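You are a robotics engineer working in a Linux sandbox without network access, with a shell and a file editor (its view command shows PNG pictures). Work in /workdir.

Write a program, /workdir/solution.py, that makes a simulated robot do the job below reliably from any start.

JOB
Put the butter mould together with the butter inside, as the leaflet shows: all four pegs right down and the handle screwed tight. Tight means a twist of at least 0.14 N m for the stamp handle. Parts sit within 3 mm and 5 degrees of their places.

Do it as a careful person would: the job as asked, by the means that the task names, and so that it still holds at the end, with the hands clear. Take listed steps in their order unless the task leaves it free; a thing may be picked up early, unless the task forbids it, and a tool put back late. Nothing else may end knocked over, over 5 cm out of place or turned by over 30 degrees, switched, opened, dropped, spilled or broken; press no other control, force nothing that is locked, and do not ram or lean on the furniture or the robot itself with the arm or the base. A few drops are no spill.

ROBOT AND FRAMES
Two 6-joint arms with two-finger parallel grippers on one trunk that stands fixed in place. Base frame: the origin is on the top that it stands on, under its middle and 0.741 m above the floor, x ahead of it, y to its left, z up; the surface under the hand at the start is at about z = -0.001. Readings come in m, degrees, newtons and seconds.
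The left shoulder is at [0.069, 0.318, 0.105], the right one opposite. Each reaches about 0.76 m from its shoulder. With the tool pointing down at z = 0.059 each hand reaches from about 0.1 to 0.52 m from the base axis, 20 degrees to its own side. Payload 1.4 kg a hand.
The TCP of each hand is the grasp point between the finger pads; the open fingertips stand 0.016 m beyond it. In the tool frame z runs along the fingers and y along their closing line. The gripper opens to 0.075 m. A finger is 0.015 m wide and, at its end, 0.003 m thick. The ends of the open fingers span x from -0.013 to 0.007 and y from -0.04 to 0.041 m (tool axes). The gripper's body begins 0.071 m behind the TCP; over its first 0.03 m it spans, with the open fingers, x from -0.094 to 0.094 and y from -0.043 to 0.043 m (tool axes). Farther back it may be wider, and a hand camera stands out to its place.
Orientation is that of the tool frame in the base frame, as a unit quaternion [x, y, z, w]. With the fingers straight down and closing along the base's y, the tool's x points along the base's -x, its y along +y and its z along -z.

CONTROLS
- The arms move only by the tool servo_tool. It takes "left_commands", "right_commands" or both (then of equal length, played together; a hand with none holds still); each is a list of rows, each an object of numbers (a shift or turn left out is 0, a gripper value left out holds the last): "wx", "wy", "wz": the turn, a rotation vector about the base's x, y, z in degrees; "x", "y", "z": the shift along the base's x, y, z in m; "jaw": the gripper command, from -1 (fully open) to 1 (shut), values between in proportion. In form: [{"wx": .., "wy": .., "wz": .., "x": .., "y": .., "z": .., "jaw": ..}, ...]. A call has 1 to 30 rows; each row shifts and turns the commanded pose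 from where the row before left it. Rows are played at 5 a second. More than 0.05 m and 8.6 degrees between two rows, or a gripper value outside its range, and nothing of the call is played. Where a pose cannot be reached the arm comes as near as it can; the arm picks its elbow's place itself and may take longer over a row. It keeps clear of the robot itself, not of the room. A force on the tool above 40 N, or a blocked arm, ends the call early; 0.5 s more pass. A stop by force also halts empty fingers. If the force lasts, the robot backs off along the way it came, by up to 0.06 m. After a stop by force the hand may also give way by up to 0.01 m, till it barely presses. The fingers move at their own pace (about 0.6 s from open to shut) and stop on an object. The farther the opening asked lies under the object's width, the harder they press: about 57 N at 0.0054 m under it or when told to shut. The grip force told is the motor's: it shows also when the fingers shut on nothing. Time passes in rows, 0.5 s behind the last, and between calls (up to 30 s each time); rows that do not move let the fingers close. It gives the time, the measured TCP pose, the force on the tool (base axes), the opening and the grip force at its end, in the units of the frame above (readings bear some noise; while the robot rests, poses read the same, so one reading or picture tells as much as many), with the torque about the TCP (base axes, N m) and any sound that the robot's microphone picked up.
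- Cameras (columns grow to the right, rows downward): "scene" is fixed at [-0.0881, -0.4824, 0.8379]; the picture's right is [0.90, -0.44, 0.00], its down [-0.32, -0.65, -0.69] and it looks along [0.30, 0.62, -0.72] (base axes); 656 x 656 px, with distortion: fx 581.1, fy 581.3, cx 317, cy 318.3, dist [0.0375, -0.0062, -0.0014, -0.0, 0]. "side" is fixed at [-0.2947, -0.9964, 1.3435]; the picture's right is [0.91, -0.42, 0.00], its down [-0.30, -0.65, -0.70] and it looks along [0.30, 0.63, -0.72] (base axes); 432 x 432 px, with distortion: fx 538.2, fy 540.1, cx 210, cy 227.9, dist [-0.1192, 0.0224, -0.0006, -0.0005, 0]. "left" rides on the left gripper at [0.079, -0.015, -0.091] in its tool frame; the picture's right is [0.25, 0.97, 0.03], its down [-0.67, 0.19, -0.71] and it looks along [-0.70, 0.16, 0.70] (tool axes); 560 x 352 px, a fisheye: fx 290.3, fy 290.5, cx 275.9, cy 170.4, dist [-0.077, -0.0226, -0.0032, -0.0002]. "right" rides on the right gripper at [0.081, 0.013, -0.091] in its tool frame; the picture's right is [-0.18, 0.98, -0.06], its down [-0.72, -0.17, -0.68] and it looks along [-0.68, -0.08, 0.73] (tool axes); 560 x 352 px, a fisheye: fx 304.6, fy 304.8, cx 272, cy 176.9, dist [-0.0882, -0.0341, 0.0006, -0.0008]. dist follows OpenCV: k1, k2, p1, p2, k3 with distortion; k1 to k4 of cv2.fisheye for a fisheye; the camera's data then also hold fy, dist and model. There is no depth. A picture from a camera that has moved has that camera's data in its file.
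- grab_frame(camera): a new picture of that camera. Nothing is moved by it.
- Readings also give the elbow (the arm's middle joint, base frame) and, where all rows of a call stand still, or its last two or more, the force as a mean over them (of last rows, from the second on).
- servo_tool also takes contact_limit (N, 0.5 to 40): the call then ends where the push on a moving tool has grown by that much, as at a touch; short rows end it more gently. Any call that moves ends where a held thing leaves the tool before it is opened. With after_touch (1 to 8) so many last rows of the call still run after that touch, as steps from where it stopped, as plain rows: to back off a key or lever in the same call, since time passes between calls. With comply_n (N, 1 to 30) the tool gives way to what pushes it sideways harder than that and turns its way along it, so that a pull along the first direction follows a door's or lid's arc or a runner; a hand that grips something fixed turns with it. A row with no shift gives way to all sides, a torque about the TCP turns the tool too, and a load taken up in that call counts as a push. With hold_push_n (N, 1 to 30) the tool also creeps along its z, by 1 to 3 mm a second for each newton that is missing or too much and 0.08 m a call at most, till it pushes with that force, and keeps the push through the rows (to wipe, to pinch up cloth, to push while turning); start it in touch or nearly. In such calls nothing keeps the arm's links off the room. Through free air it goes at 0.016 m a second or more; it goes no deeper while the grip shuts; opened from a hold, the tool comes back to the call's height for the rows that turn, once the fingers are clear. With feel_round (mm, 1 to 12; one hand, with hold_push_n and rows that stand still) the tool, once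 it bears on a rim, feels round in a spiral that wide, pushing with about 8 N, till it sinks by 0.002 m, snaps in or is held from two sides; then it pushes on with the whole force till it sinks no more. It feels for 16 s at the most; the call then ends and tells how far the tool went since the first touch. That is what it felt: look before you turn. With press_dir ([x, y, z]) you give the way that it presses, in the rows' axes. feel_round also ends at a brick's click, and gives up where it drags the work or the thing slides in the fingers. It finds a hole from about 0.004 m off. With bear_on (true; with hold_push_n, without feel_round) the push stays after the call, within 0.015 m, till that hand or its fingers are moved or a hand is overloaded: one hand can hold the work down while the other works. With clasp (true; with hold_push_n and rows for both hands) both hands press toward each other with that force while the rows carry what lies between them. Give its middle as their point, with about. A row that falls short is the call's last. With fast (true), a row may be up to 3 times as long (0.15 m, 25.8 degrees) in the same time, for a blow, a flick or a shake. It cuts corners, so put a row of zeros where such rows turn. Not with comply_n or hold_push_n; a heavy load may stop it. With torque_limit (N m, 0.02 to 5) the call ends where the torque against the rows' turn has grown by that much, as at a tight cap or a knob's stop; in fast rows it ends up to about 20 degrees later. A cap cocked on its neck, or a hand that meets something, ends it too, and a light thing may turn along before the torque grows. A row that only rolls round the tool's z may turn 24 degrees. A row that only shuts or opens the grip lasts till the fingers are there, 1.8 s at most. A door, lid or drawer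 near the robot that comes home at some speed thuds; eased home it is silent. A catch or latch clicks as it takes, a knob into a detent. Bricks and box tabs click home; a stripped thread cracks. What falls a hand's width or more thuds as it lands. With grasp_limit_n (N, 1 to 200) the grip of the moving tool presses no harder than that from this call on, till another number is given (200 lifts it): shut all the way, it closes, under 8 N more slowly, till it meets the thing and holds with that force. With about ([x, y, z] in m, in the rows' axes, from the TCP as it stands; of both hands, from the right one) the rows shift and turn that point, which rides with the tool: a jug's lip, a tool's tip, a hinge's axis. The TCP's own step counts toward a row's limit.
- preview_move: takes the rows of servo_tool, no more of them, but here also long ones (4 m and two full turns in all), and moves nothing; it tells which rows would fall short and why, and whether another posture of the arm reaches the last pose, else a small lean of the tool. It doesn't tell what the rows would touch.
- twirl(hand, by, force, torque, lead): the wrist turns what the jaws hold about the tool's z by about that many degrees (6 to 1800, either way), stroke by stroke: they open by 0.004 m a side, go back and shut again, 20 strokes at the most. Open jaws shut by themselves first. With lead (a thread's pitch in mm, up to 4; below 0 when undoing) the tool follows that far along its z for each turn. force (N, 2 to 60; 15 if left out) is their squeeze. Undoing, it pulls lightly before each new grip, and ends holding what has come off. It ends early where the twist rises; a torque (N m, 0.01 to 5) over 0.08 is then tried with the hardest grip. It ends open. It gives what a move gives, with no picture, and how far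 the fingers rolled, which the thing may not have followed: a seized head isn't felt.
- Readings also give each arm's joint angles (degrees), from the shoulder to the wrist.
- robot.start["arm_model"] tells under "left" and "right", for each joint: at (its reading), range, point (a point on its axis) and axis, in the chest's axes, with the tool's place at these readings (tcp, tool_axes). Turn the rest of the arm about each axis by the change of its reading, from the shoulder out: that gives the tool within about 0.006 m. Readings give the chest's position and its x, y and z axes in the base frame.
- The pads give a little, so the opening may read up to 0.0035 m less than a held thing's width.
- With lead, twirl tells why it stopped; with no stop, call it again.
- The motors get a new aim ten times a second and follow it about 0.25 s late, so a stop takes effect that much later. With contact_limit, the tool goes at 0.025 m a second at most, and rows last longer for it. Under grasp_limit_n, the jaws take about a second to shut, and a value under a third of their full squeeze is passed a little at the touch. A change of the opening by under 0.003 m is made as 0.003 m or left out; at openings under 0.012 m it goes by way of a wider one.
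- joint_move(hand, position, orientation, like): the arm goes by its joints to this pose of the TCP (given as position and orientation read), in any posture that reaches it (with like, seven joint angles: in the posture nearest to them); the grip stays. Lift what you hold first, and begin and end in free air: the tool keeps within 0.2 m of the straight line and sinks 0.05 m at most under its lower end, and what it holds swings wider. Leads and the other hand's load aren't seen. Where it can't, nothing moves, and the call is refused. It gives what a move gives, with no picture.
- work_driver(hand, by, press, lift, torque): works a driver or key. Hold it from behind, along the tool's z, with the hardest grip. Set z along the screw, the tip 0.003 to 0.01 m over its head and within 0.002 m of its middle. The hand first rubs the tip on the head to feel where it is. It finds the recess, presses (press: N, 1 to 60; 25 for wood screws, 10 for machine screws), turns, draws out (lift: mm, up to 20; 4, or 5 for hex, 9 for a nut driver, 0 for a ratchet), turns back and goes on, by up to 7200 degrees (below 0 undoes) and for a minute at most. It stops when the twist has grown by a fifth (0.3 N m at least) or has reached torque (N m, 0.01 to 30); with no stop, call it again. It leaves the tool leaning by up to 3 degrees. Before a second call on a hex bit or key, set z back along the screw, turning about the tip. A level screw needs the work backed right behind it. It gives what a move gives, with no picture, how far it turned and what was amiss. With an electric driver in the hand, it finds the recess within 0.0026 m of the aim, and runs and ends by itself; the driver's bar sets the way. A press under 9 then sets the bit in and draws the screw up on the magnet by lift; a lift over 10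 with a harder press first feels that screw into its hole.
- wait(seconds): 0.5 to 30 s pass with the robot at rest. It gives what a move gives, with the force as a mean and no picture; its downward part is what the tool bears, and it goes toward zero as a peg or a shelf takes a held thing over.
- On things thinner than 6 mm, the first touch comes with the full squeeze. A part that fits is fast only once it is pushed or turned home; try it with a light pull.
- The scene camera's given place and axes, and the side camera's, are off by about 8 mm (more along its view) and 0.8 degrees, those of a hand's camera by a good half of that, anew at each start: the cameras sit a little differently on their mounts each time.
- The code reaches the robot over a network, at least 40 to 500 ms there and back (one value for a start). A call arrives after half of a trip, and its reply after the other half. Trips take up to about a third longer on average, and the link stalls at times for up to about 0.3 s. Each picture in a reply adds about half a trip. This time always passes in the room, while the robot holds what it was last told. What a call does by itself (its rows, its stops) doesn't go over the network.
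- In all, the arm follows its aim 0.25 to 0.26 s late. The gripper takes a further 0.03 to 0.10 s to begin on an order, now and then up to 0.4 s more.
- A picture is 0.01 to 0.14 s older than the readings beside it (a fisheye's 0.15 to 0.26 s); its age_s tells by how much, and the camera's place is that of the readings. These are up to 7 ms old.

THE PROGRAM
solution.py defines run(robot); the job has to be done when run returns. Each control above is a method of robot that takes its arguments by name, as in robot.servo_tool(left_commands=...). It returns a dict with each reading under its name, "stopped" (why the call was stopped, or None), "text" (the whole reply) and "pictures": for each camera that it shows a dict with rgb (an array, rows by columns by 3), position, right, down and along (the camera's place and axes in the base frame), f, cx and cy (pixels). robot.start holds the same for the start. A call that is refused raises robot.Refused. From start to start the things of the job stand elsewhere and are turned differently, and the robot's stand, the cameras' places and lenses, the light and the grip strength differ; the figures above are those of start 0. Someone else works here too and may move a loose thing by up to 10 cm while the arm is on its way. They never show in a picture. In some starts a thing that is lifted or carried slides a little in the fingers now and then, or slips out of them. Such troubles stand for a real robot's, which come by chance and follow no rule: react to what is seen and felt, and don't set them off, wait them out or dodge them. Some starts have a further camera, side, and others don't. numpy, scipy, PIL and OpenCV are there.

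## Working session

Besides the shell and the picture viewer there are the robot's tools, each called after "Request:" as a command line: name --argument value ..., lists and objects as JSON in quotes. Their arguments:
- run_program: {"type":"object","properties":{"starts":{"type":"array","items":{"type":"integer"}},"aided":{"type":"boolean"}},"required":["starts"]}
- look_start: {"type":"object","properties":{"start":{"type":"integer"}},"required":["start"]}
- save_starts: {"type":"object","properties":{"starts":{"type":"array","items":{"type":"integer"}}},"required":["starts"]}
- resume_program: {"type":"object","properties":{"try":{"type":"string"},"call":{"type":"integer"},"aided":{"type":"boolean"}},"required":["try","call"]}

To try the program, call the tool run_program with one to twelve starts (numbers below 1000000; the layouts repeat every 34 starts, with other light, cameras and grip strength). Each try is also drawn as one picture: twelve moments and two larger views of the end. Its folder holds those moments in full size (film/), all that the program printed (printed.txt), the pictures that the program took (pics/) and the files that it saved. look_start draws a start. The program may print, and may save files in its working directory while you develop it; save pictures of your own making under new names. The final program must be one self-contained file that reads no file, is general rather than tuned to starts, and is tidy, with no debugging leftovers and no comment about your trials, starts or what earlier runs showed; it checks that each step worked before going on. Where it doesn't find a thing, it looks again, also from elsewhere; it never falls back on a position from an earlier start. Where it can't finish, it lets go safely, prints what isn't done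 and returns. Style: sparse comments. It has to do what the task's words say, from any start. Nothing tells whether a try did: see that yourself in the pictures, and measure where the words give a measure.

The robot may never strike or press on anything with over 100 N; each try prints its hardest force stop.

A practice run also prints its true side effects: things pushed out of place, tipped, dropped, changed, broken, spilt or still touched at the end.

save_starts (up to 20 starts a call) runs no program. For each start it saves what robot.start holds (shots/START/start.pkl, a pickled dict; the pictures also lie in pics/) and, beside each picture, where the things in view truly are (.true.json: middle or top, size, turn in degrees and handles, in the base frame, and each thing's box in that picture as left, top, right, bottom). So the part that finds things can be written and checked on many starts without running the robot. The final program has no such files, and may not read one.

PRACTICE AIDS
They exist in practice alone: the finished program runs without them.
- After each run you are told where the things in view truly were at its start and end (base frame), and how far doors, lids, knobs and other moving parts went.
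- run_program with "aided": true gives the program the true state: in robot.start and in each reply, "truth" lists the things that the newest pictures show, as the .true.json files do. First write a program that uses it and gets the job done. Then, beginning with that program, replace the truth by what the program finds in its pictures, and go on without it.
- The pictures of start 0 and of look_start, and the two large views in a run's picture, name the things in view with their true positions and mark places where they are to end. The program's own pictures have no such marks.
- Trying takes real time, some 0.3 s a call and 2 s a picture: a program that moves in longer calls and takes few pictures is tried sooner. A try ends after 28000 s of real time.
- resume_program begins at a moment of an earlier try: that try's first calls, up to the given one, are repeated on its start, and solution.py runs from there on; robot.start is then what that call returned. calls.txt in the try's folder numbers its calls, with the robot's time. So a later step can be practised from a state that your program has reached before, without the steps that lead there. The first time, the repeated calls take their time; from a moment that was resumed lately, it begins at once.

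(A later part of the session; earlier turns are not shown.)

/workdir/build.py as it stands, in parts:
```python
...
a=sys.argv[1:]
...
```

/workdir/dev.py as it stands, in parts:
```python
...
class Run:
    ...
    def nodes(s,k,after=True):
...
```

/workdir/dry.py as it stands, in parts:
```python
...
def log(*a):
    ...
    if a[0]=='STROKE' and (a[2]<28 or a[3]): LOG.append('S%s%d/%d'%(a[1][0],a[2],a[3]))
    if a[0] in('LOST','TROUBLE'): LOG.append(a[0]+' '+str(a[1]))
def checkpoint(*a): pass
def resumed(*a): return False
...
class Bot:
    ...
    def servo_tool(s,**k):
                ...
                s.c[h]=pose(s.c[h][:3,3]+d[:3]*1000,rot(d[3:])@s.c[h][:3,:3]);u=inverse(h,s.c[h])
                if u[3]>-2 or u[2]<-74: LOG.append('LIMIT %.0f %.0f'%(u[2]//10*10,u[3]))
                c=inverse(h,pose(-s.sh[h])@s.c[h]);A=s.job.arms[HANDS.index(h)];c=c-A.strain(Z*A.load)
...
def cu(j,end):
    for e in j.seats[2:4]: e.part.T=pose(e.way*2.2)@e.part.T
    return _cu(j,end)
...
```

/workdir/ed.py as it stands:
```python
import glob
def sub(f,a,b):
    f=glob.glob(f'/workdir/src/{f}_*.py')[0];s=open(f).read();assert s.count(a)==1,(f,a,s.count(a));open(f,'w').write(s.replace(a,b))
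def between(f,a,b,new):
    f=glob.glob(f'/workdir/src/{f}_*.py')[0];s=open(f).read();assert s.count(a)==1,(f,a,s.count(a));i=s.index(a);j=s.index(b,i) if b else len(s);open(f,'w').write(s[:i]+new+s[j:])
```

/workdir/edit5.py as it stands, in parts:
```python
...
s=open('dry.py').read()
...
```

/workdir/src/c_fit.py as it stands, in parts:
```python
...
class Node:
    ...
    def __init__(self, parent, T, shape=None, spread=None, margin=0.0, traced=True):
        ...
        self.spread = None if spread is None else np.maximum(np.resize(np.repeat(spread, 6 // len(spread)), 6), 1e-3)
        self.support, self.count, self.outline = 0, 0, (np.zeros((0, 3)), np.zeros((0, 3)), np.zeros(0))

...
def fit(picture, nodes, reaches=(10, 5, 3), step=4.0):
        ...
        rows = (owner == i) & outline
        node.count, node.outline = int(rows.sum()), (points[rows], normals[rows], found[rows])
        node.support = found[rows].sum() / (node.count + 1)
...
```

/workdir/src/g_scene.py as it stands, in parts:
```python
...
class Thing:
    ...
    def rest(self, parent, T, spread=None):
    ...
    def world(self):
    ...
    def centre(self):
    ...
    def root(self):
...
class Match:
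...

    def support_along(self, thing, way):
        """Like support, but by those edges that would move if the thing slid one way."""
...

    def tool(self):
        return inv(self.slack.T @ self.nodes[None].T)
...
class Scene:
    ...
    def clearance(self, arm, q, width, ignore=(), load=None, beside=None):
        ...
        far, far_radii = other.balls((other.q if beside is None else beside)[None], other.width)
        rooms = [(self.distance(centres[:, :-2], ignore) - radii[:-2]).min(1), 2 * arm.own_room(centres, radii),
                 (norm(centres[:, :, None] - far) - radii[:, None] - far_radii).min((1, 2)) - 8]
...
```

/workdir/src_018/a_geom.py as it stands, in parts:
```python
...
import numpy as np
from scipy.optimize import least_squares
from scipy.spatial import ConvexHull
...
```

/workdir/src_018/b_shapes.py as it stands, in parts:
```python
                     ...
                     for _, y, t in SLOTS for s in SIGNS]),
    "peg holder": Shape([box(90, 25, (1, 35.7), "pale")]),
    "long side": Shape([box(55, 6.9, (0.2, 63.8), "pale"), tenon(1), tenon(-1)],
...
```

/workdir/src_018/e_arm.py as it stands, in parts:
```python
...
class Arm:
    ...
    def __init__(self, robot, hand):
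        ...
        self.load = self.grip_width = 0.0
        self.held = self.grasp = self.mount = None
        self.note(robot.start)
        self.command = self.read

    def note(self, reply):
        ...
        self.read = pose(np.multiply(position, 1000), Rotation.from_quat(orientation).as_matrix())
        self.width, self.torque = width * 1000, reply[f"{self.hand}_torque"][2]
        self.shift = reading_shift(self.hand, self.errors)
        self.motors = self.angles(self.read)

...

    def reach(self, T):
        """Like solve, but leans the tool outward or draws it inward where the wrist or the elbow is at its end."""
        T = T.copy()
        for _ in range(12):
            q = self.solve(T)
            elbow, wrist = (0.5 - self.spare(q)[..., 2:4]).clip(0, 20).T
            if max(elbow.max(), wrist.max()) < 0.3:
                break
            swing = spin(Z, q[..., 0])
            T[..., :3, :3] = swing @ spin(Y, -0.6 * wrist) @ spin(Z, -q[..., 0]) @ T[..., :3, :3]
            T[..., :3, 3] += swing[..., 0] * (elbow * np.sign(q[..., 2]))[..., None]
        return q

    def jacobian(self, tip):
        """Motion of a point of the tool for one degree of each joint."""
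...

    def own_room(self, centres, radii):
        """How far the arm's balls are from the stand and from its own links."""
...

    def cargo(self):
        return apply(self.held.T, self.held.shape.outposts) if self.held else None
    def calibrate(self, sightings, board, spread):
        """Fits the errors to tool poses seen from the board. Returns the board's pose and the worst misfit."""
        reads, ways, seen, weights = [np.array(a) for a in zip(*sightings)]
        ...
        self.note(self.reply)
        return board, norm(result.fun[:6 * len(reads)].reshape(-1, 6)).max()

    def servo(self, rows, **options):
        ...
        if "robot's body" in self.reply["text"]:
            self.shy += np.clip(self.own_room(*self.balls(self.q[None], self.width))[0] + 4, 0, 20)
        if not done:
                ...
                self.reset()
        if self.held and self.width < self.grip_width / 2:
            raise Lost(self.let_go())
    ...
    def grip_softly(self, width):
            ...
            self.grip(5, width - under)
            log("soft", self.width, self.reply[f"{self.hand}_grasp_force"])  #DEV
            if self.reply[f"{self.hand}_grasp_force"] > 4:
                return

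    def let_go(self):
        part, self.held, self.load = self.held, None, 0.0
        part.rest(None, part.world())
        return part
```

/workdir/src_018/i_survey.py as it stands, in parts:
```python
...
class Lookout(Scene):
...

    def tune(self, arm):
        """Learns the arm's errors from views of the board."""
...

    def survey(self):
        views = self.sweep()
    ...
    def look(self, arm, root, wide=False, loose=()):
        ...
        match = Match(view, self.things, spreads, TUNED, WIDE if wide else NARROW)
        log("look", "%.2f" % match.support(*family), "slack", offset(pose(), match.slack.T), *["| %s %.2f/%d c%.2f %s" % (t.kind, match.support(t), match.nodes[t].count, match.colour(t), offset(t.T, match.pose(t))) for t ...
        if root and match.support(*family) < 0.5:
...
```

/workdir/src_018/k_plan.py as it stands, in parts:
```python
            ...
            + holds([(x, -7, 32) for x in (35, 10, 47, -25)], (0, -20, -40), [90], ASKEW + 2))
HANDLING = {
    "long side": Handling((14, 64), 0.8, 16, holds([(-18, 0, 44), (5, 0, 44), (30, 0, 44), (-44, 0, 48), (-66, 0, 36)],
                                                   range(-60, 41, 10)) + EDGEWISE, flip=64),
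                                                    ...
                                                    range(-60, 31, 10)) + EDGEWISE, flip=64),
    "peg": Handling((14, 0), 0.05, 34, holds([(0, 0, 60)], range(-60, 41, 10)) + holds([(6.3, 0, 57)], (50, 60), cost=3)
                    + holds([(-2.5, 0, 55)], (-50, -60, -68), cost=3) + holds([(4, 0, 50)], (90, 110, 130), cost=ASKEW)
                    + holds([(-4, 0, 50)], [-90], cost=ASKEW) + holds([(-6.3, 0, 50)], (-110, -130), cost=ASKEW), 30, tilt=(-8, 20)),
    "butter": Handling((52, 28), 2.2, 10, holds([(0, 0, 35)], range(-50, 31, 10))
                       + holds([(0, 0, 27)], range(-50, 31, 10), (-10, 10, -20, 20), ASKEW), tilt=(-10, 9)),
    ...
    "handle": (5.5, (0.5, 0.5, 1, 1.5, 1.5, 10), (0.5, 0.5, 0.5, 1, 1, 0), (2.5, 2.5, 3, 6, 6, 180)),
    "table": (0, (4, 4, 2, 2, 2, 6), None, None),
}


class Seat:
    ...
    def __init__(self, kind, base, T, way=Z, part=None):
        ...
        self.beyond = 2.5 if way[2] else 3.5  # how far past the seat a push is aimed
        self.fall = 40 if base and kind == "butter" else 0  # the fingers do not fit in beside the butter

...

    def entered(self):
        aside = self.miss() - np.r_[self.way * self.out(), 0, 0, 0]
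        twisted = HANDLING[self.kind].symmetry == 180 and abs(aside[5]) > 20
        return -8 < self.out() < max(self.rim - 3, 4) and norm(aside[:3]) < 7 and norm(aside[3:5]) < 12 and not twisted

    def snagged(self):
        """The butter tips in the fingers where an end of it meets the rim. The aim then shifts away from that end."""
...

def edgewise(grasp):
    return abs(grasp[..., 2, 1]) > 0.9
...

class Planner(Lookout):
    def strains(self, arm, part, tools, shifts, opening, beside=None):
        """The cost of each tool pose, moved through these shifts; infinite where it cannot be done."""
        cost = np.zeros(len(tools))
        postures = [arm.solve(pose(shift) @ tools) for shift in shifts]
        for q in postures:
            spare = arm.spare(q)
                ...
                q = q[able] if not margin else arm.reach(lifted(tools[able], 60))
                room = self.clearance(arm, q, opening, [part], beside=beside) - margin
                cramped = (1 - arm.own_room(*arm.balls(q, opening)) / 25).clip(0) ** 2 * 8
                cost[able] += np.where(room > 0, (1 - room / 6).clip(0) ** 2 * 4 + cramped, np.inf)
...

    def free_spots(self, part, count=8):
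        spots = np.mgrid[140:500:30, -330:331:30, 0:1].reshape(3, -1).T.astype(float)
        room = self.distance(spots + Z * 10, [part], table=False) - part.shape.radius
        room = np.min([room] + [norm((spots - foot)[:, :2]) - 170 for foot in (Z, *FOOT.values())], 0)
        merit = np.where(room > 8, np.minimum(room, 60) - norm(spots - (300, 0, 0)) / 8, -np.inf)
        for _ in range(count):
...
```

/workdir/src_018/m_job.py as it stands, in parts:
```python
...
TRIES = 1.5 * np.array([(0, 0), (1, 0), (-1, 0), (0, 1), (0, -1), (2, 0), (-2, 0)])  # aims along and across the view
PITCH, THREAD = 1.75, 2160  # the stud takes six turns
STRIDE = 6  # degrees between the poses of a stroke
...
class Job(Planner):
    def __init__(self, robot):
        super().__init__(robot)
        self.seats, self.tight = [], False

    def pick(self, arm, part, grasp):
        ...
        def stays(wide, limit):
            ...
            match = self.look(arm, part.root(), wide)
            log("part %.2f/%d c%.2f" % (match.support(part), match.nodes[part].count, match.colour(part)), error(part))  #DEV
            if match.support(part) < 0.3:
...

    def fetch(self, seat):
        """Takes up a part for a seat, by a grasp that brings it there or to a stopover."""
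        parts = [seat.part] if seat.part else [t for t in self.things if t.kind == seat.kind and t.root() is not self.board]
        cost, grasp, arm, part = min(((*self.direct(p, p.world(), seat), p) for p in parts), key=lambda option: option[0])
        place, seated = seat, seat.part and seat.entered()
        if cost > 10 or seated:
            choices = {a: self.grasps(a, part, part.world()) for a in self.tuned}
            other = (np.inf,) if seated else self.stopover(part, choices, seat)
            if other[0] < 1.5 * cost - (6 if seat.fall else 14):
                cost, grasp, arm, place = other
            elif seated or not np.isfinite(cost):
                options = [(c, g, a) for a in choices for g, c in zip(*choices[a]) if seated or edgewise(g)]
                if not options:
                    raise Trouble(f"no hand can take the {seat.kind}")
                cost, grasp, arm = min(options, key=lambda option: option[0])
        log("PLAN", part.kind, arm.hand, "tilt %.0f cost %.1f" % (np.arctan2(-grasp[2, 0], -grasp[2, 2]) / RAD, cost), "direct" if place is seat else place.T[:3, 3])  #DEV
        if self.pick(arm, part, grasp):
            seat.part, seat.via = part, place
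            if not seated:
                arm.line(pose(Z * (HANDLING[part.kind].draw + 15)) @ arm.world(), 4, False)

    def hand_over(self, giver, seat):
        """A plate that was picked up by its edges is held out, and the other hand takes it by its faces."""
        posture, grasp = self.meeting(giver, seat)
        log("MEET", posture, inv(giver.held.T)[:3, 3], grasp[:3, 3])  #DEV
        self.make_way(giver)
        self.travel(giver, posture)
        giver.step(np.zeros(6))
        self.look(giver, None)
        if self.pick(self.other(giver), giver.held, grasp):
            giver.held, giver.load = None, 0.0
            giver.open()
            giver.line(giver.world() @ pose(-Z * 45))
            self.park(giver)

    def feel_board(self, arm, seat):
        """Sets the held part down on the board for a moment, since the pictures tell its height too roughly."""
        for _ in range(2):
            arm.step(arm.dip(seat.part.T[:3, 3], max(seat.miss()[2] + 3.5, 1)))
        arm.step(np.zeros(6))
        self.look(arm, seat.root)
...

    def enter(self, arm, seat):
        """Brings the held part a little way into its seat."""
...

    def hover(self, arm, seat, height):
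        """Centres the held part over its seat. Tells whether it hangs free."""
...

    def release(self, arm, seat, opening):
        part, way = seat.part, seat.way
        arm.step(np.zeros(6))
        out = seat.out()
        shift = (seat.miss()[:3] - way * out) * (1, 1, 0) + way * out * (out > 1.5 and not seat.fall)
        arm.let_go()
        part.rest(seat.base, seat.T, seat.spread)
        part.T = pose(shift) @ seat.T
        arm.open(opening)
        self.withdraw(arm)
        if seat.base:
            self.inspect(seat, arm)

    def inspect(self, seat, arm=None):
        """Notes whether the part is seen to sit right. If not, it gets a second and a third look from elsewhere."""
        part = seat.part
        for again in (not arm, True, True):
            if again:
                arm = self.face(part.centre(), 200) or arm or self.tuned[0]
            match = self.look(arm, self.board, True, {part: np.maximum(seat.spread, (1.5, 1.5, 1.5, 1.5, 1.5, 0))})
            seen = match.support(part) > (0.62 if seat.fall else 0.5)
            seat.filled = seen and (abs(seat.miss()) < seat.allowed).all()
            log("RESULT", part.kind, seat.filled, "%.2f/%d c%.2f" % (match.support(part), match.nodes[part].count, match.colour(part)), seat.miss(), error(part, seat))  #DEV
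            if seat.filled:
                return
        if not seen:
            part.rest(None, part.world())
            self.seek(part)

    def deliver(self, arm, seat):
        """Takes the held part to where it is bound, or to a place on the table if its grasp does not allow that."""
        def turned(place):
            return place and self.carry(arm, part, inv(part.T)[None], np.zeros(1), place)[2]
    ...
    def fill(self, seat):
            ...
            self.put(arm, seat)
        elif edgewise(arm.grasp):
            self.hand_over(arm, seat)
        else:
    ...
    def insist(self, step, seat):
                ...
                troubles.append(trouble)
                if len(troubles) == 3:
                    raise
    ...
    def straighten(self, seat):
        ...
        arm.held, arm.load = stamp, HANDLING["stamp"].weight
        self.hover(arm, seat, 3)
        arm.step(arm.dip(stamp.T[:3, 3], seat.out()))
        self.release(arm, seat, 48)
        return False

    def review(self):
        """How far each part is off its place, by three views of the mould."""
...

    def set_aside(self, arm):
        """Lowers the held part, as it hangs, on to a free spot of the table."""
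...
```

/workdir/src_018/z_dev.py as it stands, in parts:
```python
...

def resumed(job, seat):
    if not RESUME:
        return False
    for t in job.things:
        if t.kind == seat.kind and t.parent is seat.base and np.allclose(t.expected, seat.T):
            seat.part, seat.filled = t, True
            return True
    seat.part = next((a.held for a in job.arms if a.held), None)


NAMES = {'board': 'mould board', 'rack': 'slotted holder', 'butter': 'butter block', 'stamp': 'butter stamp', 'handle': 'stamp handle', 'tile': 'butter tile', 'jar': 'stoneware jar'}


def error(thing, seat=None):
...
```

```bash
cd /workdir && cat > e19.py <<'EOF'
from ed import *
# cleanup
between('g','    def support_along','    def tool(self)','')
sub('c',"self.support, self.count, self.outline = 0, 0, (np.zeros((0, 3)), np.zeros((0, 3)), np.zeros(0))","self.support = self.count = 0")
sub('c',"node.count, node.outline = int(rows.sum()), (points[rows], normals[rows], found[rows])","node.count = int(rows.sum())")
# A
between('e','    def reach(self, T):','    def jacobian','''    def reach(self, T):
        """Like solve, but leans the tool about its tip or draws it inward where the wrist or the elbow is at its end."""
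        T, tip = T.copy(), self.held.T[:3, 3] if self.held else PAD
        for _ in range(16):
            q = self.solve(T)
            elbow, wrist = (0.5 - self.spare(q)[..., 2:4]).clip(0, 20).T
            if max(elbow.max(), wrist.max()) < 0.3:
                break
            swing, before = spin(Z, q[..., 0]), T[..., :3, :3] @ tip
            T[..., :3, :3] = swing @ spin(Y, -0.6 * wrist) @ spin(Z, -q[..., 0]) @ T[..., :3, :3]
            T[..., :3, 3] += before - T[..., :3, :3] @ tip + swing[..., 0] * (elbow * np.sign(q[..., 2]))[..., None]
        return q

''')
# E
between('e','    def own_room','    def cargo','''    def own_room(self, q, centres, radii):
        """How far the arm's balls are from the stand and from its own links. The controller also shuns the feet."""
        hand = slice(0, -len(LINK_BALLS))
        links = norm(centres[:, hand, None] - centres[:, None, -5:]) - radii[hand, None] - radii[-5:]
        stand = STAND.distance(centres[:, :-2]) - radii[:-2]
        feet = norm(self.reading(q)[:, None, :3, 3] - list(FOOT.values())) - 102
        return np.min([links.min((1, 2)), stand.min(1), feet.min(1)], 0) - self.shy

''')
sub('e',"self.own_room(*self.balls(self.q[None], self.width))","self.own_room(self.q[None], *self.balls(self.q[None], self.width))")
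sub('g',"arm.own_room(centres, radii)","arm.own_room(q, centres, radii)")
sub('k',"arm.own_room(*arm.balls(q, opening))","arm.own_room(q, *arm.balls(q, opening))")
# G, K
sub('e','''        self.width, self.torque = width * 1000, reply[f"{self.hand}_torque"][2]
''','''        self.width, self.torque = width * 1000, reply[f"{self.hand}_torque"][2]
        self.squeeze = reply[f"{self.hand}_grasp_force"]
''')
sub('e',"if self.held and self.width < self.grip_width / 2:","if self.held and (self.width < self.grip_width / 2 or self.squeeze < 1):")
sub('e','''            log("soft", self.width, self.reply[f"{self.hand}_grasp_force"])  #DEV
            if self.reply[f"{self.hand}_grasp_force"] > 4:''','''            log("soft", self.width, self.squeeze)  #DEV
            if self.squeeze > 4:''')
sub('e',"        self.held = self.grasp = self.mount = None\n","        self.held = self.grasp = self.mount = None\n        self.blind = 0  # how many pictures in a row have not shown what is held\n")
between('e','    def let_go(self):',None,'''    def let_go(self):
        part, self.held, self.load, self.blind = self.held, None, 0.0, 0
        if part and part.parent is self:
            part.rest(None, part.world())
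        return part
''')
# D
sub('e',"Returns the board's pose and the worst misfit.","Returns the board's pose and their misfits.")
sub('e',"norm(result.fun[:6 * len(reads)].reshape(-1, 6)).max()","norm(result.fun[:6 * len(reads)].reshape(-1, 6))")
between('i','    def tune(self, arm):','    def survey','''    def sight_board(self, arm, reaches):
        """The readings, the tool's pose as seen from the board, and its weights. None if the board is not seen."""
        view, board = self.view(arm.hand), self.board
        match = Match(view, self.things, {board: None}, (12, 4), reaches)
        if match.support(board) < 0.65:
            if not self.find([view], [board], around(board.centre()), 1.35, range(-40, 41, 8)):
                return None
            match = Match(view, self.things, {board: None}, (12, 4), (6, 3))
        scatter = match.slack.scatter + np.diag([0.4] * 3 + [0.15] * 3) ** 2
        return view.read, view.way, inv(board.T) @ match.tool(), np.linalg.inv(np.linalg.cholesky(scatter))

    def tune(self, arm):
        """Learns the arm's errors from views of the board. Two odd views in a row mean that the board was moved."""
        board, known = self.board, self.board.T
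        self.make_way(arm)
        postures = self.viewpoints(arm, board.centre(), 235, 300)
        postures = postures[np.argsort(-postures[:, 1])[:max((postures[:, 1] > -32).sum(), 60)]]
        sightings, used, odd = [], [], 0
        for _ in range(min(28, len(postures))):
            apart = norm((postures[:, None] - (used or [np.median(postures, 0)])) / (1, 1, 1, 1, 1, 2.5)).min(1)
            used.append(postures[apart.argmax() if used else apart.argmin()])
            path, before = self.route(arm, used[-1], 50), board.centre()
            if path is None or not arm.follow(path):
                continue
            sighting = self.sight_board(arm, (40, 25, 12, 6, 3, 3)[min(len(sightings), 2):])
            if not sighting:
                continue
            sightings = sightings * bool(norm(board.centre() - before) < 15) + [sighting]
            placed, misfits = arm.calibrate(sightings, board.T, 25)
            log("tune", arm.hand, misfits, placed[:3, 3], arm.errors[0])  #DEV
            odd = (odd + 1) * (misfits[-1] >= max(misfits.max(), 5))
            if misfits.max() > 5 and len(sightings) > 1:
                del sightings[misfits.argmax()]
                if odd == 2:
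                    sightings, odd = [sighting], 0
                placed, _ = arm.calibrate(sightings, board.T, 25)
            board.T = placed
            if len(sightings) == 8:
                break
        if len(sightings) > 5:
            if self.tuned and norm(offset(known, board.T)) < 14:
                board.T, _ = arm.calibrate(sightings, known, 0.5)
            self.tuned.append(arm)

''')
between('i','''        log("look", "%.2f" % match.support(*family)''',None,'''        log("look", "%.2f" % match.support(*family), "slack", offset(pose(), match.slack.T), *["| %s %.2f/%d %s" % (t.kind, match.support(t), match.nodes[t].count, offset(t.T, match.pose(t))) for t in spreads if t is root or t is held or t in loose])  #DEV
        if root and match.support(*family) < 0.5:
            raise Lost(root)
        match.accept()
        arm.slack = view.slack
        if held:
            for enough, tilts in ((0.6, (0, -12, 12)), (0.42, (-24, 24, -36, 36))):
                slides = [pose(PAD + (x, 0, z), rot(Y * tilt)) @ pose(-PAD) @ held.T
                          for x, z, tilt in itertools.product((0, -5, 5), (0, 6), tilts)]
                self.refit(match, held, slides, IN_HAND * (3, 1, 4, 1, 3, 1), enough, 0.2)
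            arm.blind = (arm.blind + 1) * (match.support(held) < 0.42)
            if arm.blind:
                raise Lost(held)
        return match

    def refit(self, match, part, guesses, spread, enough, margin):
        """Unless a match shows enough of a part, moves the part to a guess that the picture shows clearly better."""
        if match.support(part) < enough:
            best = max((Match(match.view, self.things, {part: spread}, None, (12, 6, 3), {part: T}) for T in guesses),
                       key=lambda other: other.support(part))
            log("slide? %s %.2f -> %.2f" % (part.kind, match.support(part), best.support(part)), offset(part.T, best.pose(part)), "TAKEN" * int(best.support(part) > max(match.support(part) + margin, 0.55)))  #DEV
            if best.support(part) > max(match.support(part) + margin, 0.55):
                part.rest(part.parent, best.pose(part), 1.5 * np.array(part.spread))
                match.nodes[part] = best.nodes[part]
''')
# planner
sub('k','''    "butter": Handling((52, 28)''','''    "peg holder": Handling((50, 0), 2, 4, holds([(x, 0, 26) for x in (0, -46, 46)], range(-30, 31, 10))),
    "butter": Handling((52, 28)''')
between('k','''    "peg": Handling(''','''    "peg holder"''','''    "peg": Handling((14, 0), 0.05, 34, holds([(0, 0, 60)], range(-60, 41, 10)) + holds([(6.3, 0, 57)], (50, 60), cost=3)
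                    + holds([(-2.5, 0, 55)], (-50, -60, -68), cost=3) + CROSSWISE, 30, tilt=(-2, 16)),
''')
sub('k','''HANDLING = {
''','''CROSSWISE = [hold for x, tilts in ((4, (90, 110, 130)), (-4, [-90]), (-6.3, (-110, -130)))
             for hold in holds([(x, 0, z) for z in (50, 38, 63)], tilts, cost=ASKEW)]
HANDLING = {
''')
sub('k','''    "table": (0, (4, 4, 2, 2, 2, 6), None, None),
}
''','''    "table": (0, (4, 4, 2, 2, 2, 6), None, None),
}
AIMS = np.mgrid[-4.5:4.6:0.25, -3:3.1:0.25].reshape(2, -1).T  # along and across the line of sight
''')
sub('k','''        self.fall = 40 if''','''        self.outward = X * np.sign(T[0, 3]) * (kind == "peg" and base is not None)  # away from the end piece
        self.blocked = []  # where the part has met the rim
        self.fall = 40 if''')
sub('k','''    def snagged(self):''','''    def likeliest(self, sight):
        """The best aim that is left. The pictures are least sure along the line of sight."""
        across, scale = unit(np.cross(self.way, sight)), 0.4 if self.fall else 1
        aims = scale * AIMS @ (np.cross(across, self.way), across)
        odds = np.exp(-0.5 * norm(AIMS / (2.1, 1.2)) ** 2) * (aims[:, 2] > -0.5)
        for spot in self.blocked:
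            odds *= 1 - 0.9 * np.exp(-(norm(aims - spot) / 1.5 / scale) ** 4)
        return aims[odds.argmax()]

    def drifts(self):
        """The poses to which a part of the frame may have slid."""
        if self.kind == "long side":
            return [pose(X * shift) @ self.T for shift in range(-24, 25, 6)]
        yaws = [0] if self.way[2] else [0, -6, 6]
        return [pose(self.way * shift) @ self.T @ turn(Z * yaw) for shift in range(0, 31, 6) for yaw in yaws]

    def snagged(self):''')
sub('k','''class Planner(Lookout):
''','''class Planner(Lookout):
    def __init__(self, robot):
        super().__init__(robot)
        self.daring = 0  # how much of its margin round things the hand gives up

''')
sub('k',"beside=beside) - margin\n","beside=beside) - margin + self.daring\n")
sub('k','''    def free_spots(self''','''    def allot(self, seats):
        """Shares out the loose parts among seats of a kind so that none is hard to do. Gives the first seat's."""
        parts = [t for t in self.things if t.kind == seats[0].kind and t.root() is not self.board]
        if len(parts) == 1:
            return parts[0]
        costs = np.array([[min(self.direct(part, part.world(), seat)[0], 50) for part in parts] for seat in seats])
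        return parts[linear_sum_assignment(costs ** 2)[1][0]]

    def free_spots(self''')
sub('a',"from scipy.optimize import least_squares","from scipy.optimize import least_squares, linear_sum_assignment")
# job
between('m','TRIES = ','PITCH, THREAD','')
sub('m',"self.seats, self.tight = [], False","self.seats, self.tight, self.nudged = [], False, False")
sub('m','''log("part %.2f/%d c%.2f" % (match.support(part), match.nodes[part].count, match.colour(part)), error(part))''','''log("part %.2f/%d" % (match.support(part), match.nodes[part].count), error(part))''')
between('m','    def fetch(self, seat):','    def hand_over','''    def fetch(self, seat):
        """Takes up a seat's part, by a grasp that brings it there or to a stopover."""
        part, place, seated = seat.part, seat, seat.entered()
        cost, grasp, arm = self.direct(part, part.world(), seat)
        if cost > 10 or seated:
            choices = {a: self.grasps(a, part, part.world()) for a in self.tuned}
            other = (np.inf,) if seated else self.stopover(part, choices, seat)
            if other[0] < 1.5 * cost - (6 if seat.fall else 14):
                cost, grasp, arm, place = other
            elif seated or not np.isfinite(cost):
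                options = [(c, g, a) for a in choices for g, c in zip(*choices[a]) if seated or edgewise(g)]
                cost, grasp, arm = min(options, key=lambda option: option[0], default=(np.inf, None, None))
        if cost > 40 and part.root().kind == "peg holder" and not self.nudged:
            return self.nudge(part.root(), part)
        if not np.isfinite(cost):
            self.daring += 4
            raise Trouble(f"no hand can take the {seat.kind}")
        log("PLAN", part.kind, arm.hand, "tilt %.0f cost %.1f" % (np.arctan2(-grasp[2, 0], -grasp[2, 2]) / RAD, cost), "direct" if place is seat else place.T[:3, 3])  #DEV
        if self.pick(arm, part, grasp):
            seat.via, seat.blocked = place, []
            if not seated:
                arm.line(pose(Z * (HANDLING[part.kind].draw + 15)) @ arm.world(), 4, False)

    def nudge(self, tray, part):
        """Slides a tray by a little, since a part in it stands too close to the robot for the hands."""
        def room(shift):
            feet = min(norm((part.centre() + shift - foot)[:2]) for foot in (Z, *FOOT.values()))
            corners = apply(tray.T, tray.shape.outposts) + shift
            free = np.minimum(self.distance(corners, self.family(tray), table=False), STAND.distance(corners))
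            return feet + 5 * min(free.min() - 4, 0)

        shift = max(ring(36, 0), key=room)
        place = Seat(tray.kind, None, pose(shift) @ tray.T, part=tray)
        options = [(c, g, a) for a in self.tuned for g, c in zip(*self.grasps(a, tray, tray.T))]
        _, grasp, arm = min(options, key=lambda option: option[0], default=(0, None, None))
        log("NUDGE", shift, _, arm and arm.hand)  #DEV
        self.nudged = not arm or self.pick(arm, tray, grasp)
        if arm and arm.held:
            arm.line(pose(shift + 2 * Z) @ arm.world(), 4, False)
            self.release(arm, place, 62)

''')
sub('m','''            giver.held, giver.load = None, 0.0
''','''            giver.let_go()
''')
between('m','    def enter(self, arm, seat):','    def hover(self','''    def approach(self, arm, seat):
        """Brings the held part up to its seat. Tells whether it did, which it does not where the seat has moved."""
        def before(aside):
            return seat.tool(seat.way * (seat.rim + 7) + aside * seat.outward)

        hover = before(12)
        top = max([apply(t.world(), t.shape.points)[:, 2].max() for t in self.family(seat.root)], default=0)
        self.make_way(arm)
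        self.travel(arm, arm.reach(pose(Z * max(top + 20 - apply(hover, arm.cargo())[:, 2].min(), 20)) @ hover))
        self.look(arm, seat.root, True)
        if norm(offset(hover, before(12))[:3]) > 5:
            return False
        arm.line(pose(3 * (1 - seat.way[2]) * Z) @ before(3))
        return True

    def enter(self, arm, seat):
        """Brings the held part a little way into its seat. Tells whether it is in."""
        part, way = seat.part, seat.way
        if way[2]:
            self.look(arm, seat.root)
        else:
            self.feel_board(arm, seat)
        sight = (part.world() - arm.world() @ arm.mount)[:3, 3] @ seat.frame()[:3, :3]
        dips, drift = part.kind not in PLATES, np.zeros(3)
        for _ in range(7):
            trial = seat.likeliest(sight)
            for last in (False, True):
                tip, start = part.T[:3, 3], seat.tool(way * (seat.rim + 3) + trial)
                if dips:
                    start = arm.place(arm.solve(seat.tool(way * (seat.rim - 0.5) + trial - drift)) + arm.dip(tip, -3.5))
                arm.settle(start, np.multiply(seat.aim, 1 if last else 2), tip, seat.frame()[:3, :3], 8 if last else 3)
                if not last:
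                    self.look(arm, seat.root)
                log("settled", seat.miss(), trial if last else error(part, seat))  #DEV
            for _ in range(2):
                if dips:
                    arm.step(arm.dip(tip, seat.out() - seat.rim + (10 if seat.fall else 6)))
                else:
                    arm.push(seat.tool(way * (seat.rim - 6) + trial), 12, 1 if way[2] else 4)
                if seat.entered() or seat.out() > seat.rim - 1:
                    break
            strayed = seat.aside() - trial
            drift = (drift + 0.5 * strayed * (abs(strayed) > 0.5)).clip(-1.5, 1.5)
            self.look(arm, seat.root)
            log("pecked", seat.miss(), strayed, arm.reply[arm.hand + "_force"], error(part, seat))  #DEV
            snagged = seat.snagged()
            if seat.entered() and not snagged:
                return True
            seat.blocked = [] if snagged else seat.blocked + [seat.aside()]
            arm.line(seat.tool(way * (seat.rim + 5 + 8 * snagged)), 3, False)
            if snagged:
                return False
        raise Trouble(f"the {part.kind} does not go into its place")

    def put(self, arm, seat):
        """Takes the held part to its seat and lets go."""
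        part, way = seat.part, seat.way
        opening = max(HANDLING[part.kind].size[0], arm.width) + 9
        if not (seat.base and seat.entered()):
            if not self.approach(arm, seat) or seat.base and not self.enter(arm, seat):
                return
        if seat.fall:
            heights = np.arange(22, seat.fall + 6, 2)
            room = self.clearance(arm, arm.solve(np.array([seat.tool(Z * h) for h in heights])), opening)
            part.rest(arm, part.T, IN_HAND * (0.08, 0.08, 0.08, 0.08, 1, 0.08))  # the walls hide too much of it
            if not self.hover(arm, seat, heights[np.minimum(room, 3).argmax()]):
                part.rest(arm, part.T, 2 * IN_HAND)
                arm.line(seat.tool(Z * (seat.rim + 13)), 3, False)
                return
        elif way[2]:
            for pull in (0, 2, 4, 6):
                if pull:
                    arm.line(seat.tool(seat.outward * pull + Z * (seat.out() + 2)), 3, False)
                arm.push(seat.tool(seat.outward * pull - seat.beyond * way), 9, 1 + (pull > 0))
                log("pushed", seat.miss())  #DEV
                if seat.out() < 2.5 or not seat.outward.any():
                    break
        else:
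            seat.bias[1] += seat.aside()[1] - seat.aside()[1].clip(-0.6, 0.6)  # or it would drag a side along
            arm.push(seat.tool(-0.2 * Z - seat.beyond * way, 0.8 * np.cross(Z, way)), 8, 4)
            log("pushed", seat.miss())  #DEV
        self.release(arm, seat, opening)

''')
sub('k','''    def entered(self):
        aside = self.miss() - np.r_[self.way * self.out(), 0, 0, 0]
        twisted = HANDLING[self.kind].symmetry == 180 and abs(aside[5]) > 20
        return -8 < self.out() < max(self.rim - 3, 4) and norm(aside[:3]) < 7 and norm(aside[3:5]) < 12 and not twisted
''','''    def aside(self):
        return self.miss()[:3] - self.way * self.out() - self.bias

    def entered(self):
        upright, twisted = norm(self.miss()[3:5]) < 12, HANDLING[self.kind].symmetry == 180 and abs(self.miss()[5]) > 20
        return -8 < self.out() < max(self.rim - 3, 4) and norm(self.aside()) < 7 and upright and not twisted
''')
between('m','    def release(self, arm, seat, opening):','    def deliver','''    def release(self, arm, seat, opening):
        part, way = seat.part, seat.way
        arm.step(np.zeros(6))
        out = seat.out() * (not seat.fall)
        felt = pose((seat.aside() + seat.bias) * (1, 1, 0) + way * out * (out > 1.5)) @ seat.T
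        arm.let_go()
        part.rest(seat.base, pose(way * out * (out > 5)) @ seat.T, seat.spread)
        part.T = felt
        arm.open(opening)
        self.withdraw(arm)
        if seat.base:
            self.inspect(seat, arm)

    def inspect(self, seat, arm=None):
        """Notes whether the part is seen to sit right. If not, it gets a second and a third look from elsewhere."""
        part, spread = seat.part, np.maximum(seat.spread, (1.5, 1.5, 1.5, 1.5, 1.5, 0))
        for again in (not arm, True, True):
            if again:
                arm = self.face(part.centre(), 200) or arm or self.tuned[0]
            match = self.look(arm, self.board, True, {part: spread})
            if part.kind in PLATES or seat.out() > 3:
                self.refit(match, part, seat.drifts() if part.kind in PLATES else [seat.T], spread, 0.72, 0.12)
            seen = match.support(part) > (0.62 if seat.fall else 0.5)
            seat.filled = seen and (abs(seat.miss()) < seat.allowed).all()
            log("RESULT", part.kind, seat.filled, "%.2f/%d" % (match.support(part), match.nodes[part].count), seat.miss(), error(part, seat))  #DEV
            if seat.filled:
                return
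        if not seen:
            part.rest(None, part.world())
            self.seek(part)

''')
sub('k','''        yaws = [0] if self.way[2] else [0, -6, 6]
        return [pose(self.way * shift) @ self.T @ turn(Z * yaw) for shift in range(0, 31, 6) for yaw in yaws]''','''        return [pose(self.way * shift) @ self.T @ turn(Z * yaw) for shift in range(0, 31, 6) for yaw in (0, -6, 6)]''')
sub('k',"The poses to which a part of the frame may have slid.","The poses to which a side or an end piece may have slid.")
sub('m','''        elif edgewise(arm.grasp):
''','''        elif arm.blind > 1:
            self.set_aside(arm)
            self.unhand(arm)
            raise Lost(seat.part)
        elif edgewise(arm.grasp):
''')
sub('m',"if len(troubles) == 3:","if len(troubles) == 4:")
sub('m','''        self.hover(arm, seat, 3)
        arm.step(arm.dip(stamp.T[:3, 3], seat.out()))
''','''        with contextlib.suppress(Lost):
            self.hover(arm, seat, 3)
            arm.step(arm.dip(stamp.T[:3, 3], seat.out()))
''')
between('m','    def review(self):','    def set_aside','''    def review(self, count):
        """How far each part is off its place, by some views of the mould."""
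        misses = []
        for _ in range(count):
            arm = self.face(self.board.centre() + Z * 45, 215) or self.tuned[0]
            match = self.look(arm, self.board, True, {s.part: (0.5, 0.5, 2, 1, 1, 0) for s in self.seats[4:8]})
            for seat in self.seats[:4] * (len(self.seats) <= 4):
                self.refit(match, seat.part, seat.drifts(), seat.spread, 0.72, 0.15)
            misses.append([seat.miss() for seat in self.seats])
            log("CREEP", np.array(misses[-1])[:4, 0], *[error(s.part, s)[5:].split("]")[0].split()[:2] for s in self.seats[:4]])  #DEV
        return np.median(misses, 0)

    def close_up(self, _):
        """The frame creeps in its play. Where it stands out, the end piece is pushed home again."""
        count, limit = (3, 1.9) if self.tight else (1, 2.4)
        misses = self.review(count)
        for beyond in (1.5, 1.5, 3, 3):
            proud, k = max((max(misses[[0, 1, k], :3] @ self.seats[k].way), k) for k in range(2, min(len(misses), 4)))
            if proud < limit:
                break
            end = self.seats[k]
            end.filled, end.beyond, end.bias = False, beyond, 0.6 * Z
            with contextlib.suppress(Trouble):
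                self.insist(self.fill, end)
            misses = self.review(count)
        for seat, miss in zip(self.seats[:8], misses):
            seat.filled = norm(miss[:3]) < 3 and norm(miss[3:5]) < 5
        return True

    def assemble(self, *seats):
        """Fills some seats of one kind."""
        for k, seat in enumerate(seats):
            if resumed(self, seat):  #DEV
                continue  #DEV
            if len(self.seats) in (3, 4, 8) and not seat.part:
                self.insist(self.close_up, self.seats[2])
            if seat.kind == "end piece":
                seat.rim += max(side.miss()[:3] @ seat.way for side in self.seats[:2])
            seat.part, self.daring = seat.part or self.allot(seats[k:]), 0
            self.seats.append(seat)
            self.insist(self.fill, seat)
        return seats

    def work(self):
        """The leaflet's steps in their order."""
        self.survey()
        board = self.board
        sides = self.assemble(*[Seat("long side", board, pose((0, s * 36.7, 20))) for s in SIGNS])
        ends = self.assemble(*[Seat("end piece", board, flat(s * 61, 0, 20, 90), s * X) for s in SIGNS])
        self.assemble(*[Seat("peg", side.part, pose((s * 75.6, 0, 14))) for s in SIGNS for side in sides])
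        self.assemble(Seat("butter", board, pose(Z * 30)))
        stamp, = self.assemble(Seat("stamp", board, pose(Z * 74)))
        handle, = self.assemble(Seat("handle", stamp.part, pose(Z * 26.5)))
        checkpoint(self, "screw")  #DEV
        self.insist(self.screw, handle)
        self.tight = True
        self.insist(self.straighten, stamp)
        self.insist(self.close_up, ends[0])

    def stand_back(self):
        """Sets down what is still held and takes the hands clear."""
        for arm in sorted(self.arms, key=lambda a: not a.held):
            with contextlib.suppress(Trouble, self.robot.Refused):
                if arm.held and not any(seat.part is arm.held and seat.entered() for seat in self.seats):
                    self.set_aside(arm)
            with contextlib.suppress(Trouble, self.robot.Refused):
                self.unhand(arm)
                self.park(arm)

    def unhand(self, arm):
        arm.let_go()
        if arm.width < 70:
            arm.open(arm.width + 9)
            self.withdraw(arm)

''')
between('z','def resumed(job, seat):','NAMES =','''def resumed(job, seat):
    if not RESUME or getattr(D, "live", 0):
        return False
    for t in job.things:
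        if t.kind == seat.kind and t.parent is seat.base and norm((t.T - seat.T)[:3, 3]) < 25:
            seat.part, seat.filled = t, True
            job.seats.append(seat)
            return True
    D.live = 1
    seat.part = next((a.held for a in job.arms if a.held), None)


''')
EOF
python e19.py && grep -n "def ring" -A4 src/a_geom.py && grep -n "outposts" src/a_geom.py && sed -i 's/^Match.colour.*$//; s/    for e in j.seats\[2:4\]: e.part.T=pose(e.way\*2.2)@e.part.T/    for e in j.seats[2:4]*j.tight: e.part.T=pose(e.way*2.2)@e.part.T/' dry.py && sed -i "s/if a\[0\] in('LOST','TROUBLE')/if a[0] in('LOST','TROUBLE','NUDGE')/" dry.py && python build.py && cat dryall.sh && python dry.py 26 27 9 20
```

```text
113:def ring(radius, z, x=0, count=24):
114-    a = np.arange(count) * 2 * np.pi / count
115-    return np.c_[x + radius * np.cos(a), radius * np.sin(a), np.full(count, z)]
116-
117-
137:        self.outposts = rim[np.unique((rim / 12).round(), axis=0, return_index=True)[1]]
2241 lines
export OPENBLAS_NUM_THREADS=1; (python3 dry.py $(seq 0 2 33) > d0.txt 2>&1 & python3 dry.py $(seq 1 2 33) > d1.txt 2>&1; wait); sort -n d0.txt d1.txt | sed "s/'<module>:[0-9]*', //; s/calls//; s/pics [0-9]*//" | cut -c1-200
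26 p:R-10(7.2) p:L50(23.8) h:L-85(6.3)>T Sl35/4 calls 277 pics 103 35s
27 p:R-10(6.5) calls 278 pics 100 16s
9 Sl35/4 calls 273 pics 100 17s
20 p:L10(10.6) p:R-10(6.9) b:R10(2.5)>T h:L65(6.1) calls 279 pics 103 31s
```

```bash
cd /workdir && cat > e20.py <<'EOF'
from ed import *
sub('m','''        if cost > 40 and part.root().kind == "peg holder" and not self.nudged:
            return self.nudge(part.root(), part)
''','')
sub('m','''            other = (np.inf,) if seated else self.stopover(part, choices, seat)
''','''            cramped = min(costs.min(initial=np.inf) for _, costs in choices.values()) > 8
            if cramped and part.root().kind == "peg holder" and from_feet(part.centre()) < 140 and not self.nudged:
                return self.nudge(part.root(), part)
            other = (np.inf,) if seated else self.stopover(part, choices, seat)
''')
sub('m','''            feet = min(norm((part.centre() + shift - foot)[:2]) for foot in (Z, *FOOT.values()))
''','')
sub('m',"return feet + 5 * min(","return from_feet(part.centre() + shift) + 5 * min(")
sub('k','''def edgewise(grasp):''','''def from_feet(points):
    """How far points are from the feet of the arms and of the pole."""
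    return np.min([norm((points - foot)[..., :2]) for foot in (Z, *FOOT.values())], 0)


def edgewise(grasp):''')
sub('k',"        room = np.min([room] + [norm((spots - foot)[:, :2]) - 170 for foot in (Z, *FOOT.values())], 0)\n","        room = np.minimum(room, from_feet(spots) - 170)\n")
EOF
python e20.py && python build.py && sh dryall.sh
```

```text
2246 lines
0  295  19s
1 l:L50(11.5) l:L50(9.2) e:L40(10.3) e:L50(10.2) h:L-65(41.3)>T LOST handle Sl23/14 e:L10(6.4) e:L40(9.6)  284  53s
2 h:L75(5.2)  295  17s
3 b:R20(2.8)>T h:L-75(7.1)  304  29s
4 b:L30(6.9)  281  18s
5 e:R10(6.0) p:R10(7.4) LIMIT 40 7 LIMIT 40 16 LIMIT 40 11 LIMIT 40 5 LIMIT 40 1 LIMIT 40 3 LIMIT 40 9 LIMIT 40 2 LIMIT 40 -0 LIMIT 40 8 h:R60(9.5) Sr29/4  290  20s
7 b:R10(2.0)>T h:L-65(6.9)  319  31s
8 b:R10(2.6)>T h:L90(8.0)  298  26s
9 Sl35/4  273  20s
10  295  18s
11 b:R10(4.5)>T Sl34/4  289  29s
12 Sl35/4  286  19s
13 e:L30(3.8)>T  316  24s
14 h:L-40(4.1)>T Sr35/4  314  82s
15 l:L40(6.8) l:L20(10.1) b:R10(7.2)>T h:L-105(8.3)>T Sl25/14 e:L10(6.5) e:L10(6.7)  293  72s
16 h:L-75(6.0)>T  278  48s
17 l:L60(12.5) l:L40(8.5) e:L40(6.7) h:L95(9.0)>T  293  48s
18  306  21s
19  298  22s
20 p:L10(10.6) p:R-10(6.9) b:R10(2.5)>T h:L65(6.1)  279  35s
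21 Sl35/4  279  20s
22  269  20s
23  292  21s
24 l:L-10(8.5) p:R-10(9.4) p:L30(9.4) p:L40(14.6)  288  27s
25 b:L40(6.3)>T Sl35/4 e:L10(6.4)  281  23s
26 p:R-10(7.2) p:L50(23.8) h:L-85(6.3)>T Sl35/4  277  41s
27 p:R-10(6.5)  278  16s
28 b:R10(2.8)>T  305  31s
29 l:L50(11.0) l:L40(6.2) LIMIT -80 -7  300  20s
30 p:R-30(6.1) b:R10(34.6)>T h:L105(7.0)>T LIMIT -30 -1 LIMIT -30 1 LIMIT -30 2 LIMIT -40 1 LIMIT -40 -1 LIMIT -30 -2 Sr34/4 e:R10(6.6)  296  55s
31 h:R-90(6.9)>T e:R-0(5.8)  330  63s
32 b:R10(1.9)>T h:L-60(5.8)  287  29s
33 l:L60(15.0) l:L60(12.6) e:L50(12.2) e:L50(10.6) h:L130(43.9)>T Sl23/14 e:L40(10.0) e:L10(5.6)  283  35s
```

```bash
cd /workdir && cat > t43.py <<'EOF'
import sys
sys.argv=[sys.argv[0]]+sys.argv[1:]
src=open('dry.py').read().replace("LOG.append('LIMIT %.0f %.0f'%(u[2]//10*10,u[3]))","print('LIMIT',u.round(),[f.name for f in traceback.extract_stack()][-8:-2])")
exec(src)
EOF
python t43.py 5 30 29 | cut -c1-200; python dry.py -v 26 | grep -E "PLAN|NUDGE"
```

```text
LIMIT [-29. -63.  43.   7.  12. 125.] ['deliver', 'put', 'approach', 'line', 'follow', 'play']
LIMIT [-70. -59.  43.  16.  10. 172.] ['deliver', 'put', 'approach', 'line', 'follow', 'play']
LIMIT [ -94.  -57.   44.   16.    3. -159.] ['deliver', 'put', 'approach', 'line', 'follow', 'play']
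LIMIT [-108.  -57.   44.   11.   -3. -140.] ['deliver', 'put', 'approach', 'line', 'follow', 'play']
LIMIT [-118.  -58.   46.    5.   -6. -124.] ['deliver', 'put', 'approach', 'line', 'follow', 'play']
LIMIT [-130.  -64.   49.    1.   -6. -119.] ['deliver', 'put', 'approach', 'line', 'follow', 'play']
LIMIT [-145.  -67.   49.    3.   -4. -112.] ['deliver', 'put', 'approach', 'line', 'follow', 'play']
LIMIT [170. -67.  49.   5.   5. -76.] ['deliver', 'put', 'approach', 'line', 'follow', 'play']
LIMIT [120. -64.  49.   9.  12. -34.] ['deliver', 'put', 'approach', 'line', 'follow', 'play']
LIMIT [103. -62.  49.   9.  12. -25.] ['deliver', 'put', 'approach', 'line', 'follow', 'play']
LIMIT [ 99. -61.  49.   7.  11. -28.] ['deliver', 'put', 'approach', 'line', 'follow', 'play']
LIMIT [ 98. -60.  49.   5.  10. -36.] ['deliver', 'put', 'approach', 'line', 'follow', 'play']
LIMIT [100. -59.  49.   2.   8. -46.] ['deliver', 'put', 'approach', 'line', 'follow', 'play']
LIMIT [102. -58.  50.  -0.   6. -56.] ['deliver', 'put', 'approach', 'line', 'follow', 'play']
LIMIT [ 93. -56.  47.   3.   1. -63.] ['deliver', 'put', 'approach', 'line', 'follow', 'play']
LIMIT [ 84. -55.  45.   7.  -4. -50.] ['deliver', 'put', 'approach', 'line', 'follow', 'play']
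LIMIT [ 75. -55.  44.   8. -10. -37.] ['deliver', 'put', 'approach', 'line', 'follow', 'play']
LIMIT [ 64. -57.  44.   7. -16. -22.] ['deliver', 'put', 'approach', 'line', 'follow', 'play']
LIMIT [ 50. -60.  45.   2. -20.  -2.] ['deliver', 'put', 'approach', 'line', 'follow', 'play']
5 e:R10(6.0) p:R10(7.4) h:R60(9.5) Sr29/4 calls 290 pics 100 17s
LIMIT [-25. -32. -21.  -1. -30. -30.] ['fill', 'fetch', 'pick', 'travel', 'follow', 'play']
LIMIT [-16. -30. -25.   1. -35. -40.] ['fill', 'fetch', 'pick', 'travel', 'follow', 'play']
LIMIT [ -7. -27. -29.   2. -40. -51.] ['fill', 'fetch', 'pick', 'travel', 'follow', 'play']
LIMIT [  2. -26. -31.   1. -46. -60.] ['fill', 'fetch', 'pick', 'travel', 'follow', 'play']
LIMIT [  9. -25. -32.  -1. -52. -67.] ['fill', 'fetch', 'pick', 'travel', 'follow', 'play']
LIMIT [  6. -28. -27.  -2. -49. -59.] ['fill', 'fetch', 'pick', 'travel', 'follow', 'play']
LIMIT [  1. -30. -24.  -1. -45. -50.] ['fill', 'fetch', 'pick', 'travel', 'follow', 'play']
LIMIT [ -5. -33. -20.  -2. -41. -42.] ['fill', 'fetch', 'pick', 'travel', 'follow', 'play']
30 p:R-30(6.1) b:R10(34.6)>T h:L105(7.0)>T Sr34/4 e:R10(6.6) calls 296 pics 106 53s
LIMIT [ -5.  65. -76.  -7.  31.  46.] ['fill', 'fetch', 'pick', 'travel', 'follow', 'play']
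LIMIT [ -5.  65. -76.  -7.  31.  46.] ['fill', 'fetch', 'pick', 'travel', 'follow', 'play']
LIMIT [ -5.  65. -76.  -7.  31.  46.] ['fill', 'fetch', 'pick', 'travel', 'follow', 'play']
29 l:L50(11.0) l:L40(6.2) calls 300 pics 100 19s
PLAN long side left tilt -0 cost 1.2 direct
PLAN long side left tilt -0 cost 1.0 direct
PLAN end piece left tilt -0 cost 1.5 direct
PLAN end piece left tilt -0 cost 1.0 direct
PLAN peg right tilt 10 cost 2.1 direct
PLAN peg right tilt -10 cost 7.2 direct
PLAN peg left tilt 10 cost 1.6 direct
PLAN peg left tilt 50 cost 23.8 direct
PLAN butter right tilt 10 cost 2.2 direct
PLAN stamp right tilt 20 cost 2.8 direct
PLAN handle left tilt -85 cost 6.3 [494.9  270.    14.02]
PLAN handle left tilt -40 cost 2.6 direct
PLAN end piece left tilt -0 cost 4.6 direct
PLAN end piece left tilt -0 cost 4.2 direct
```

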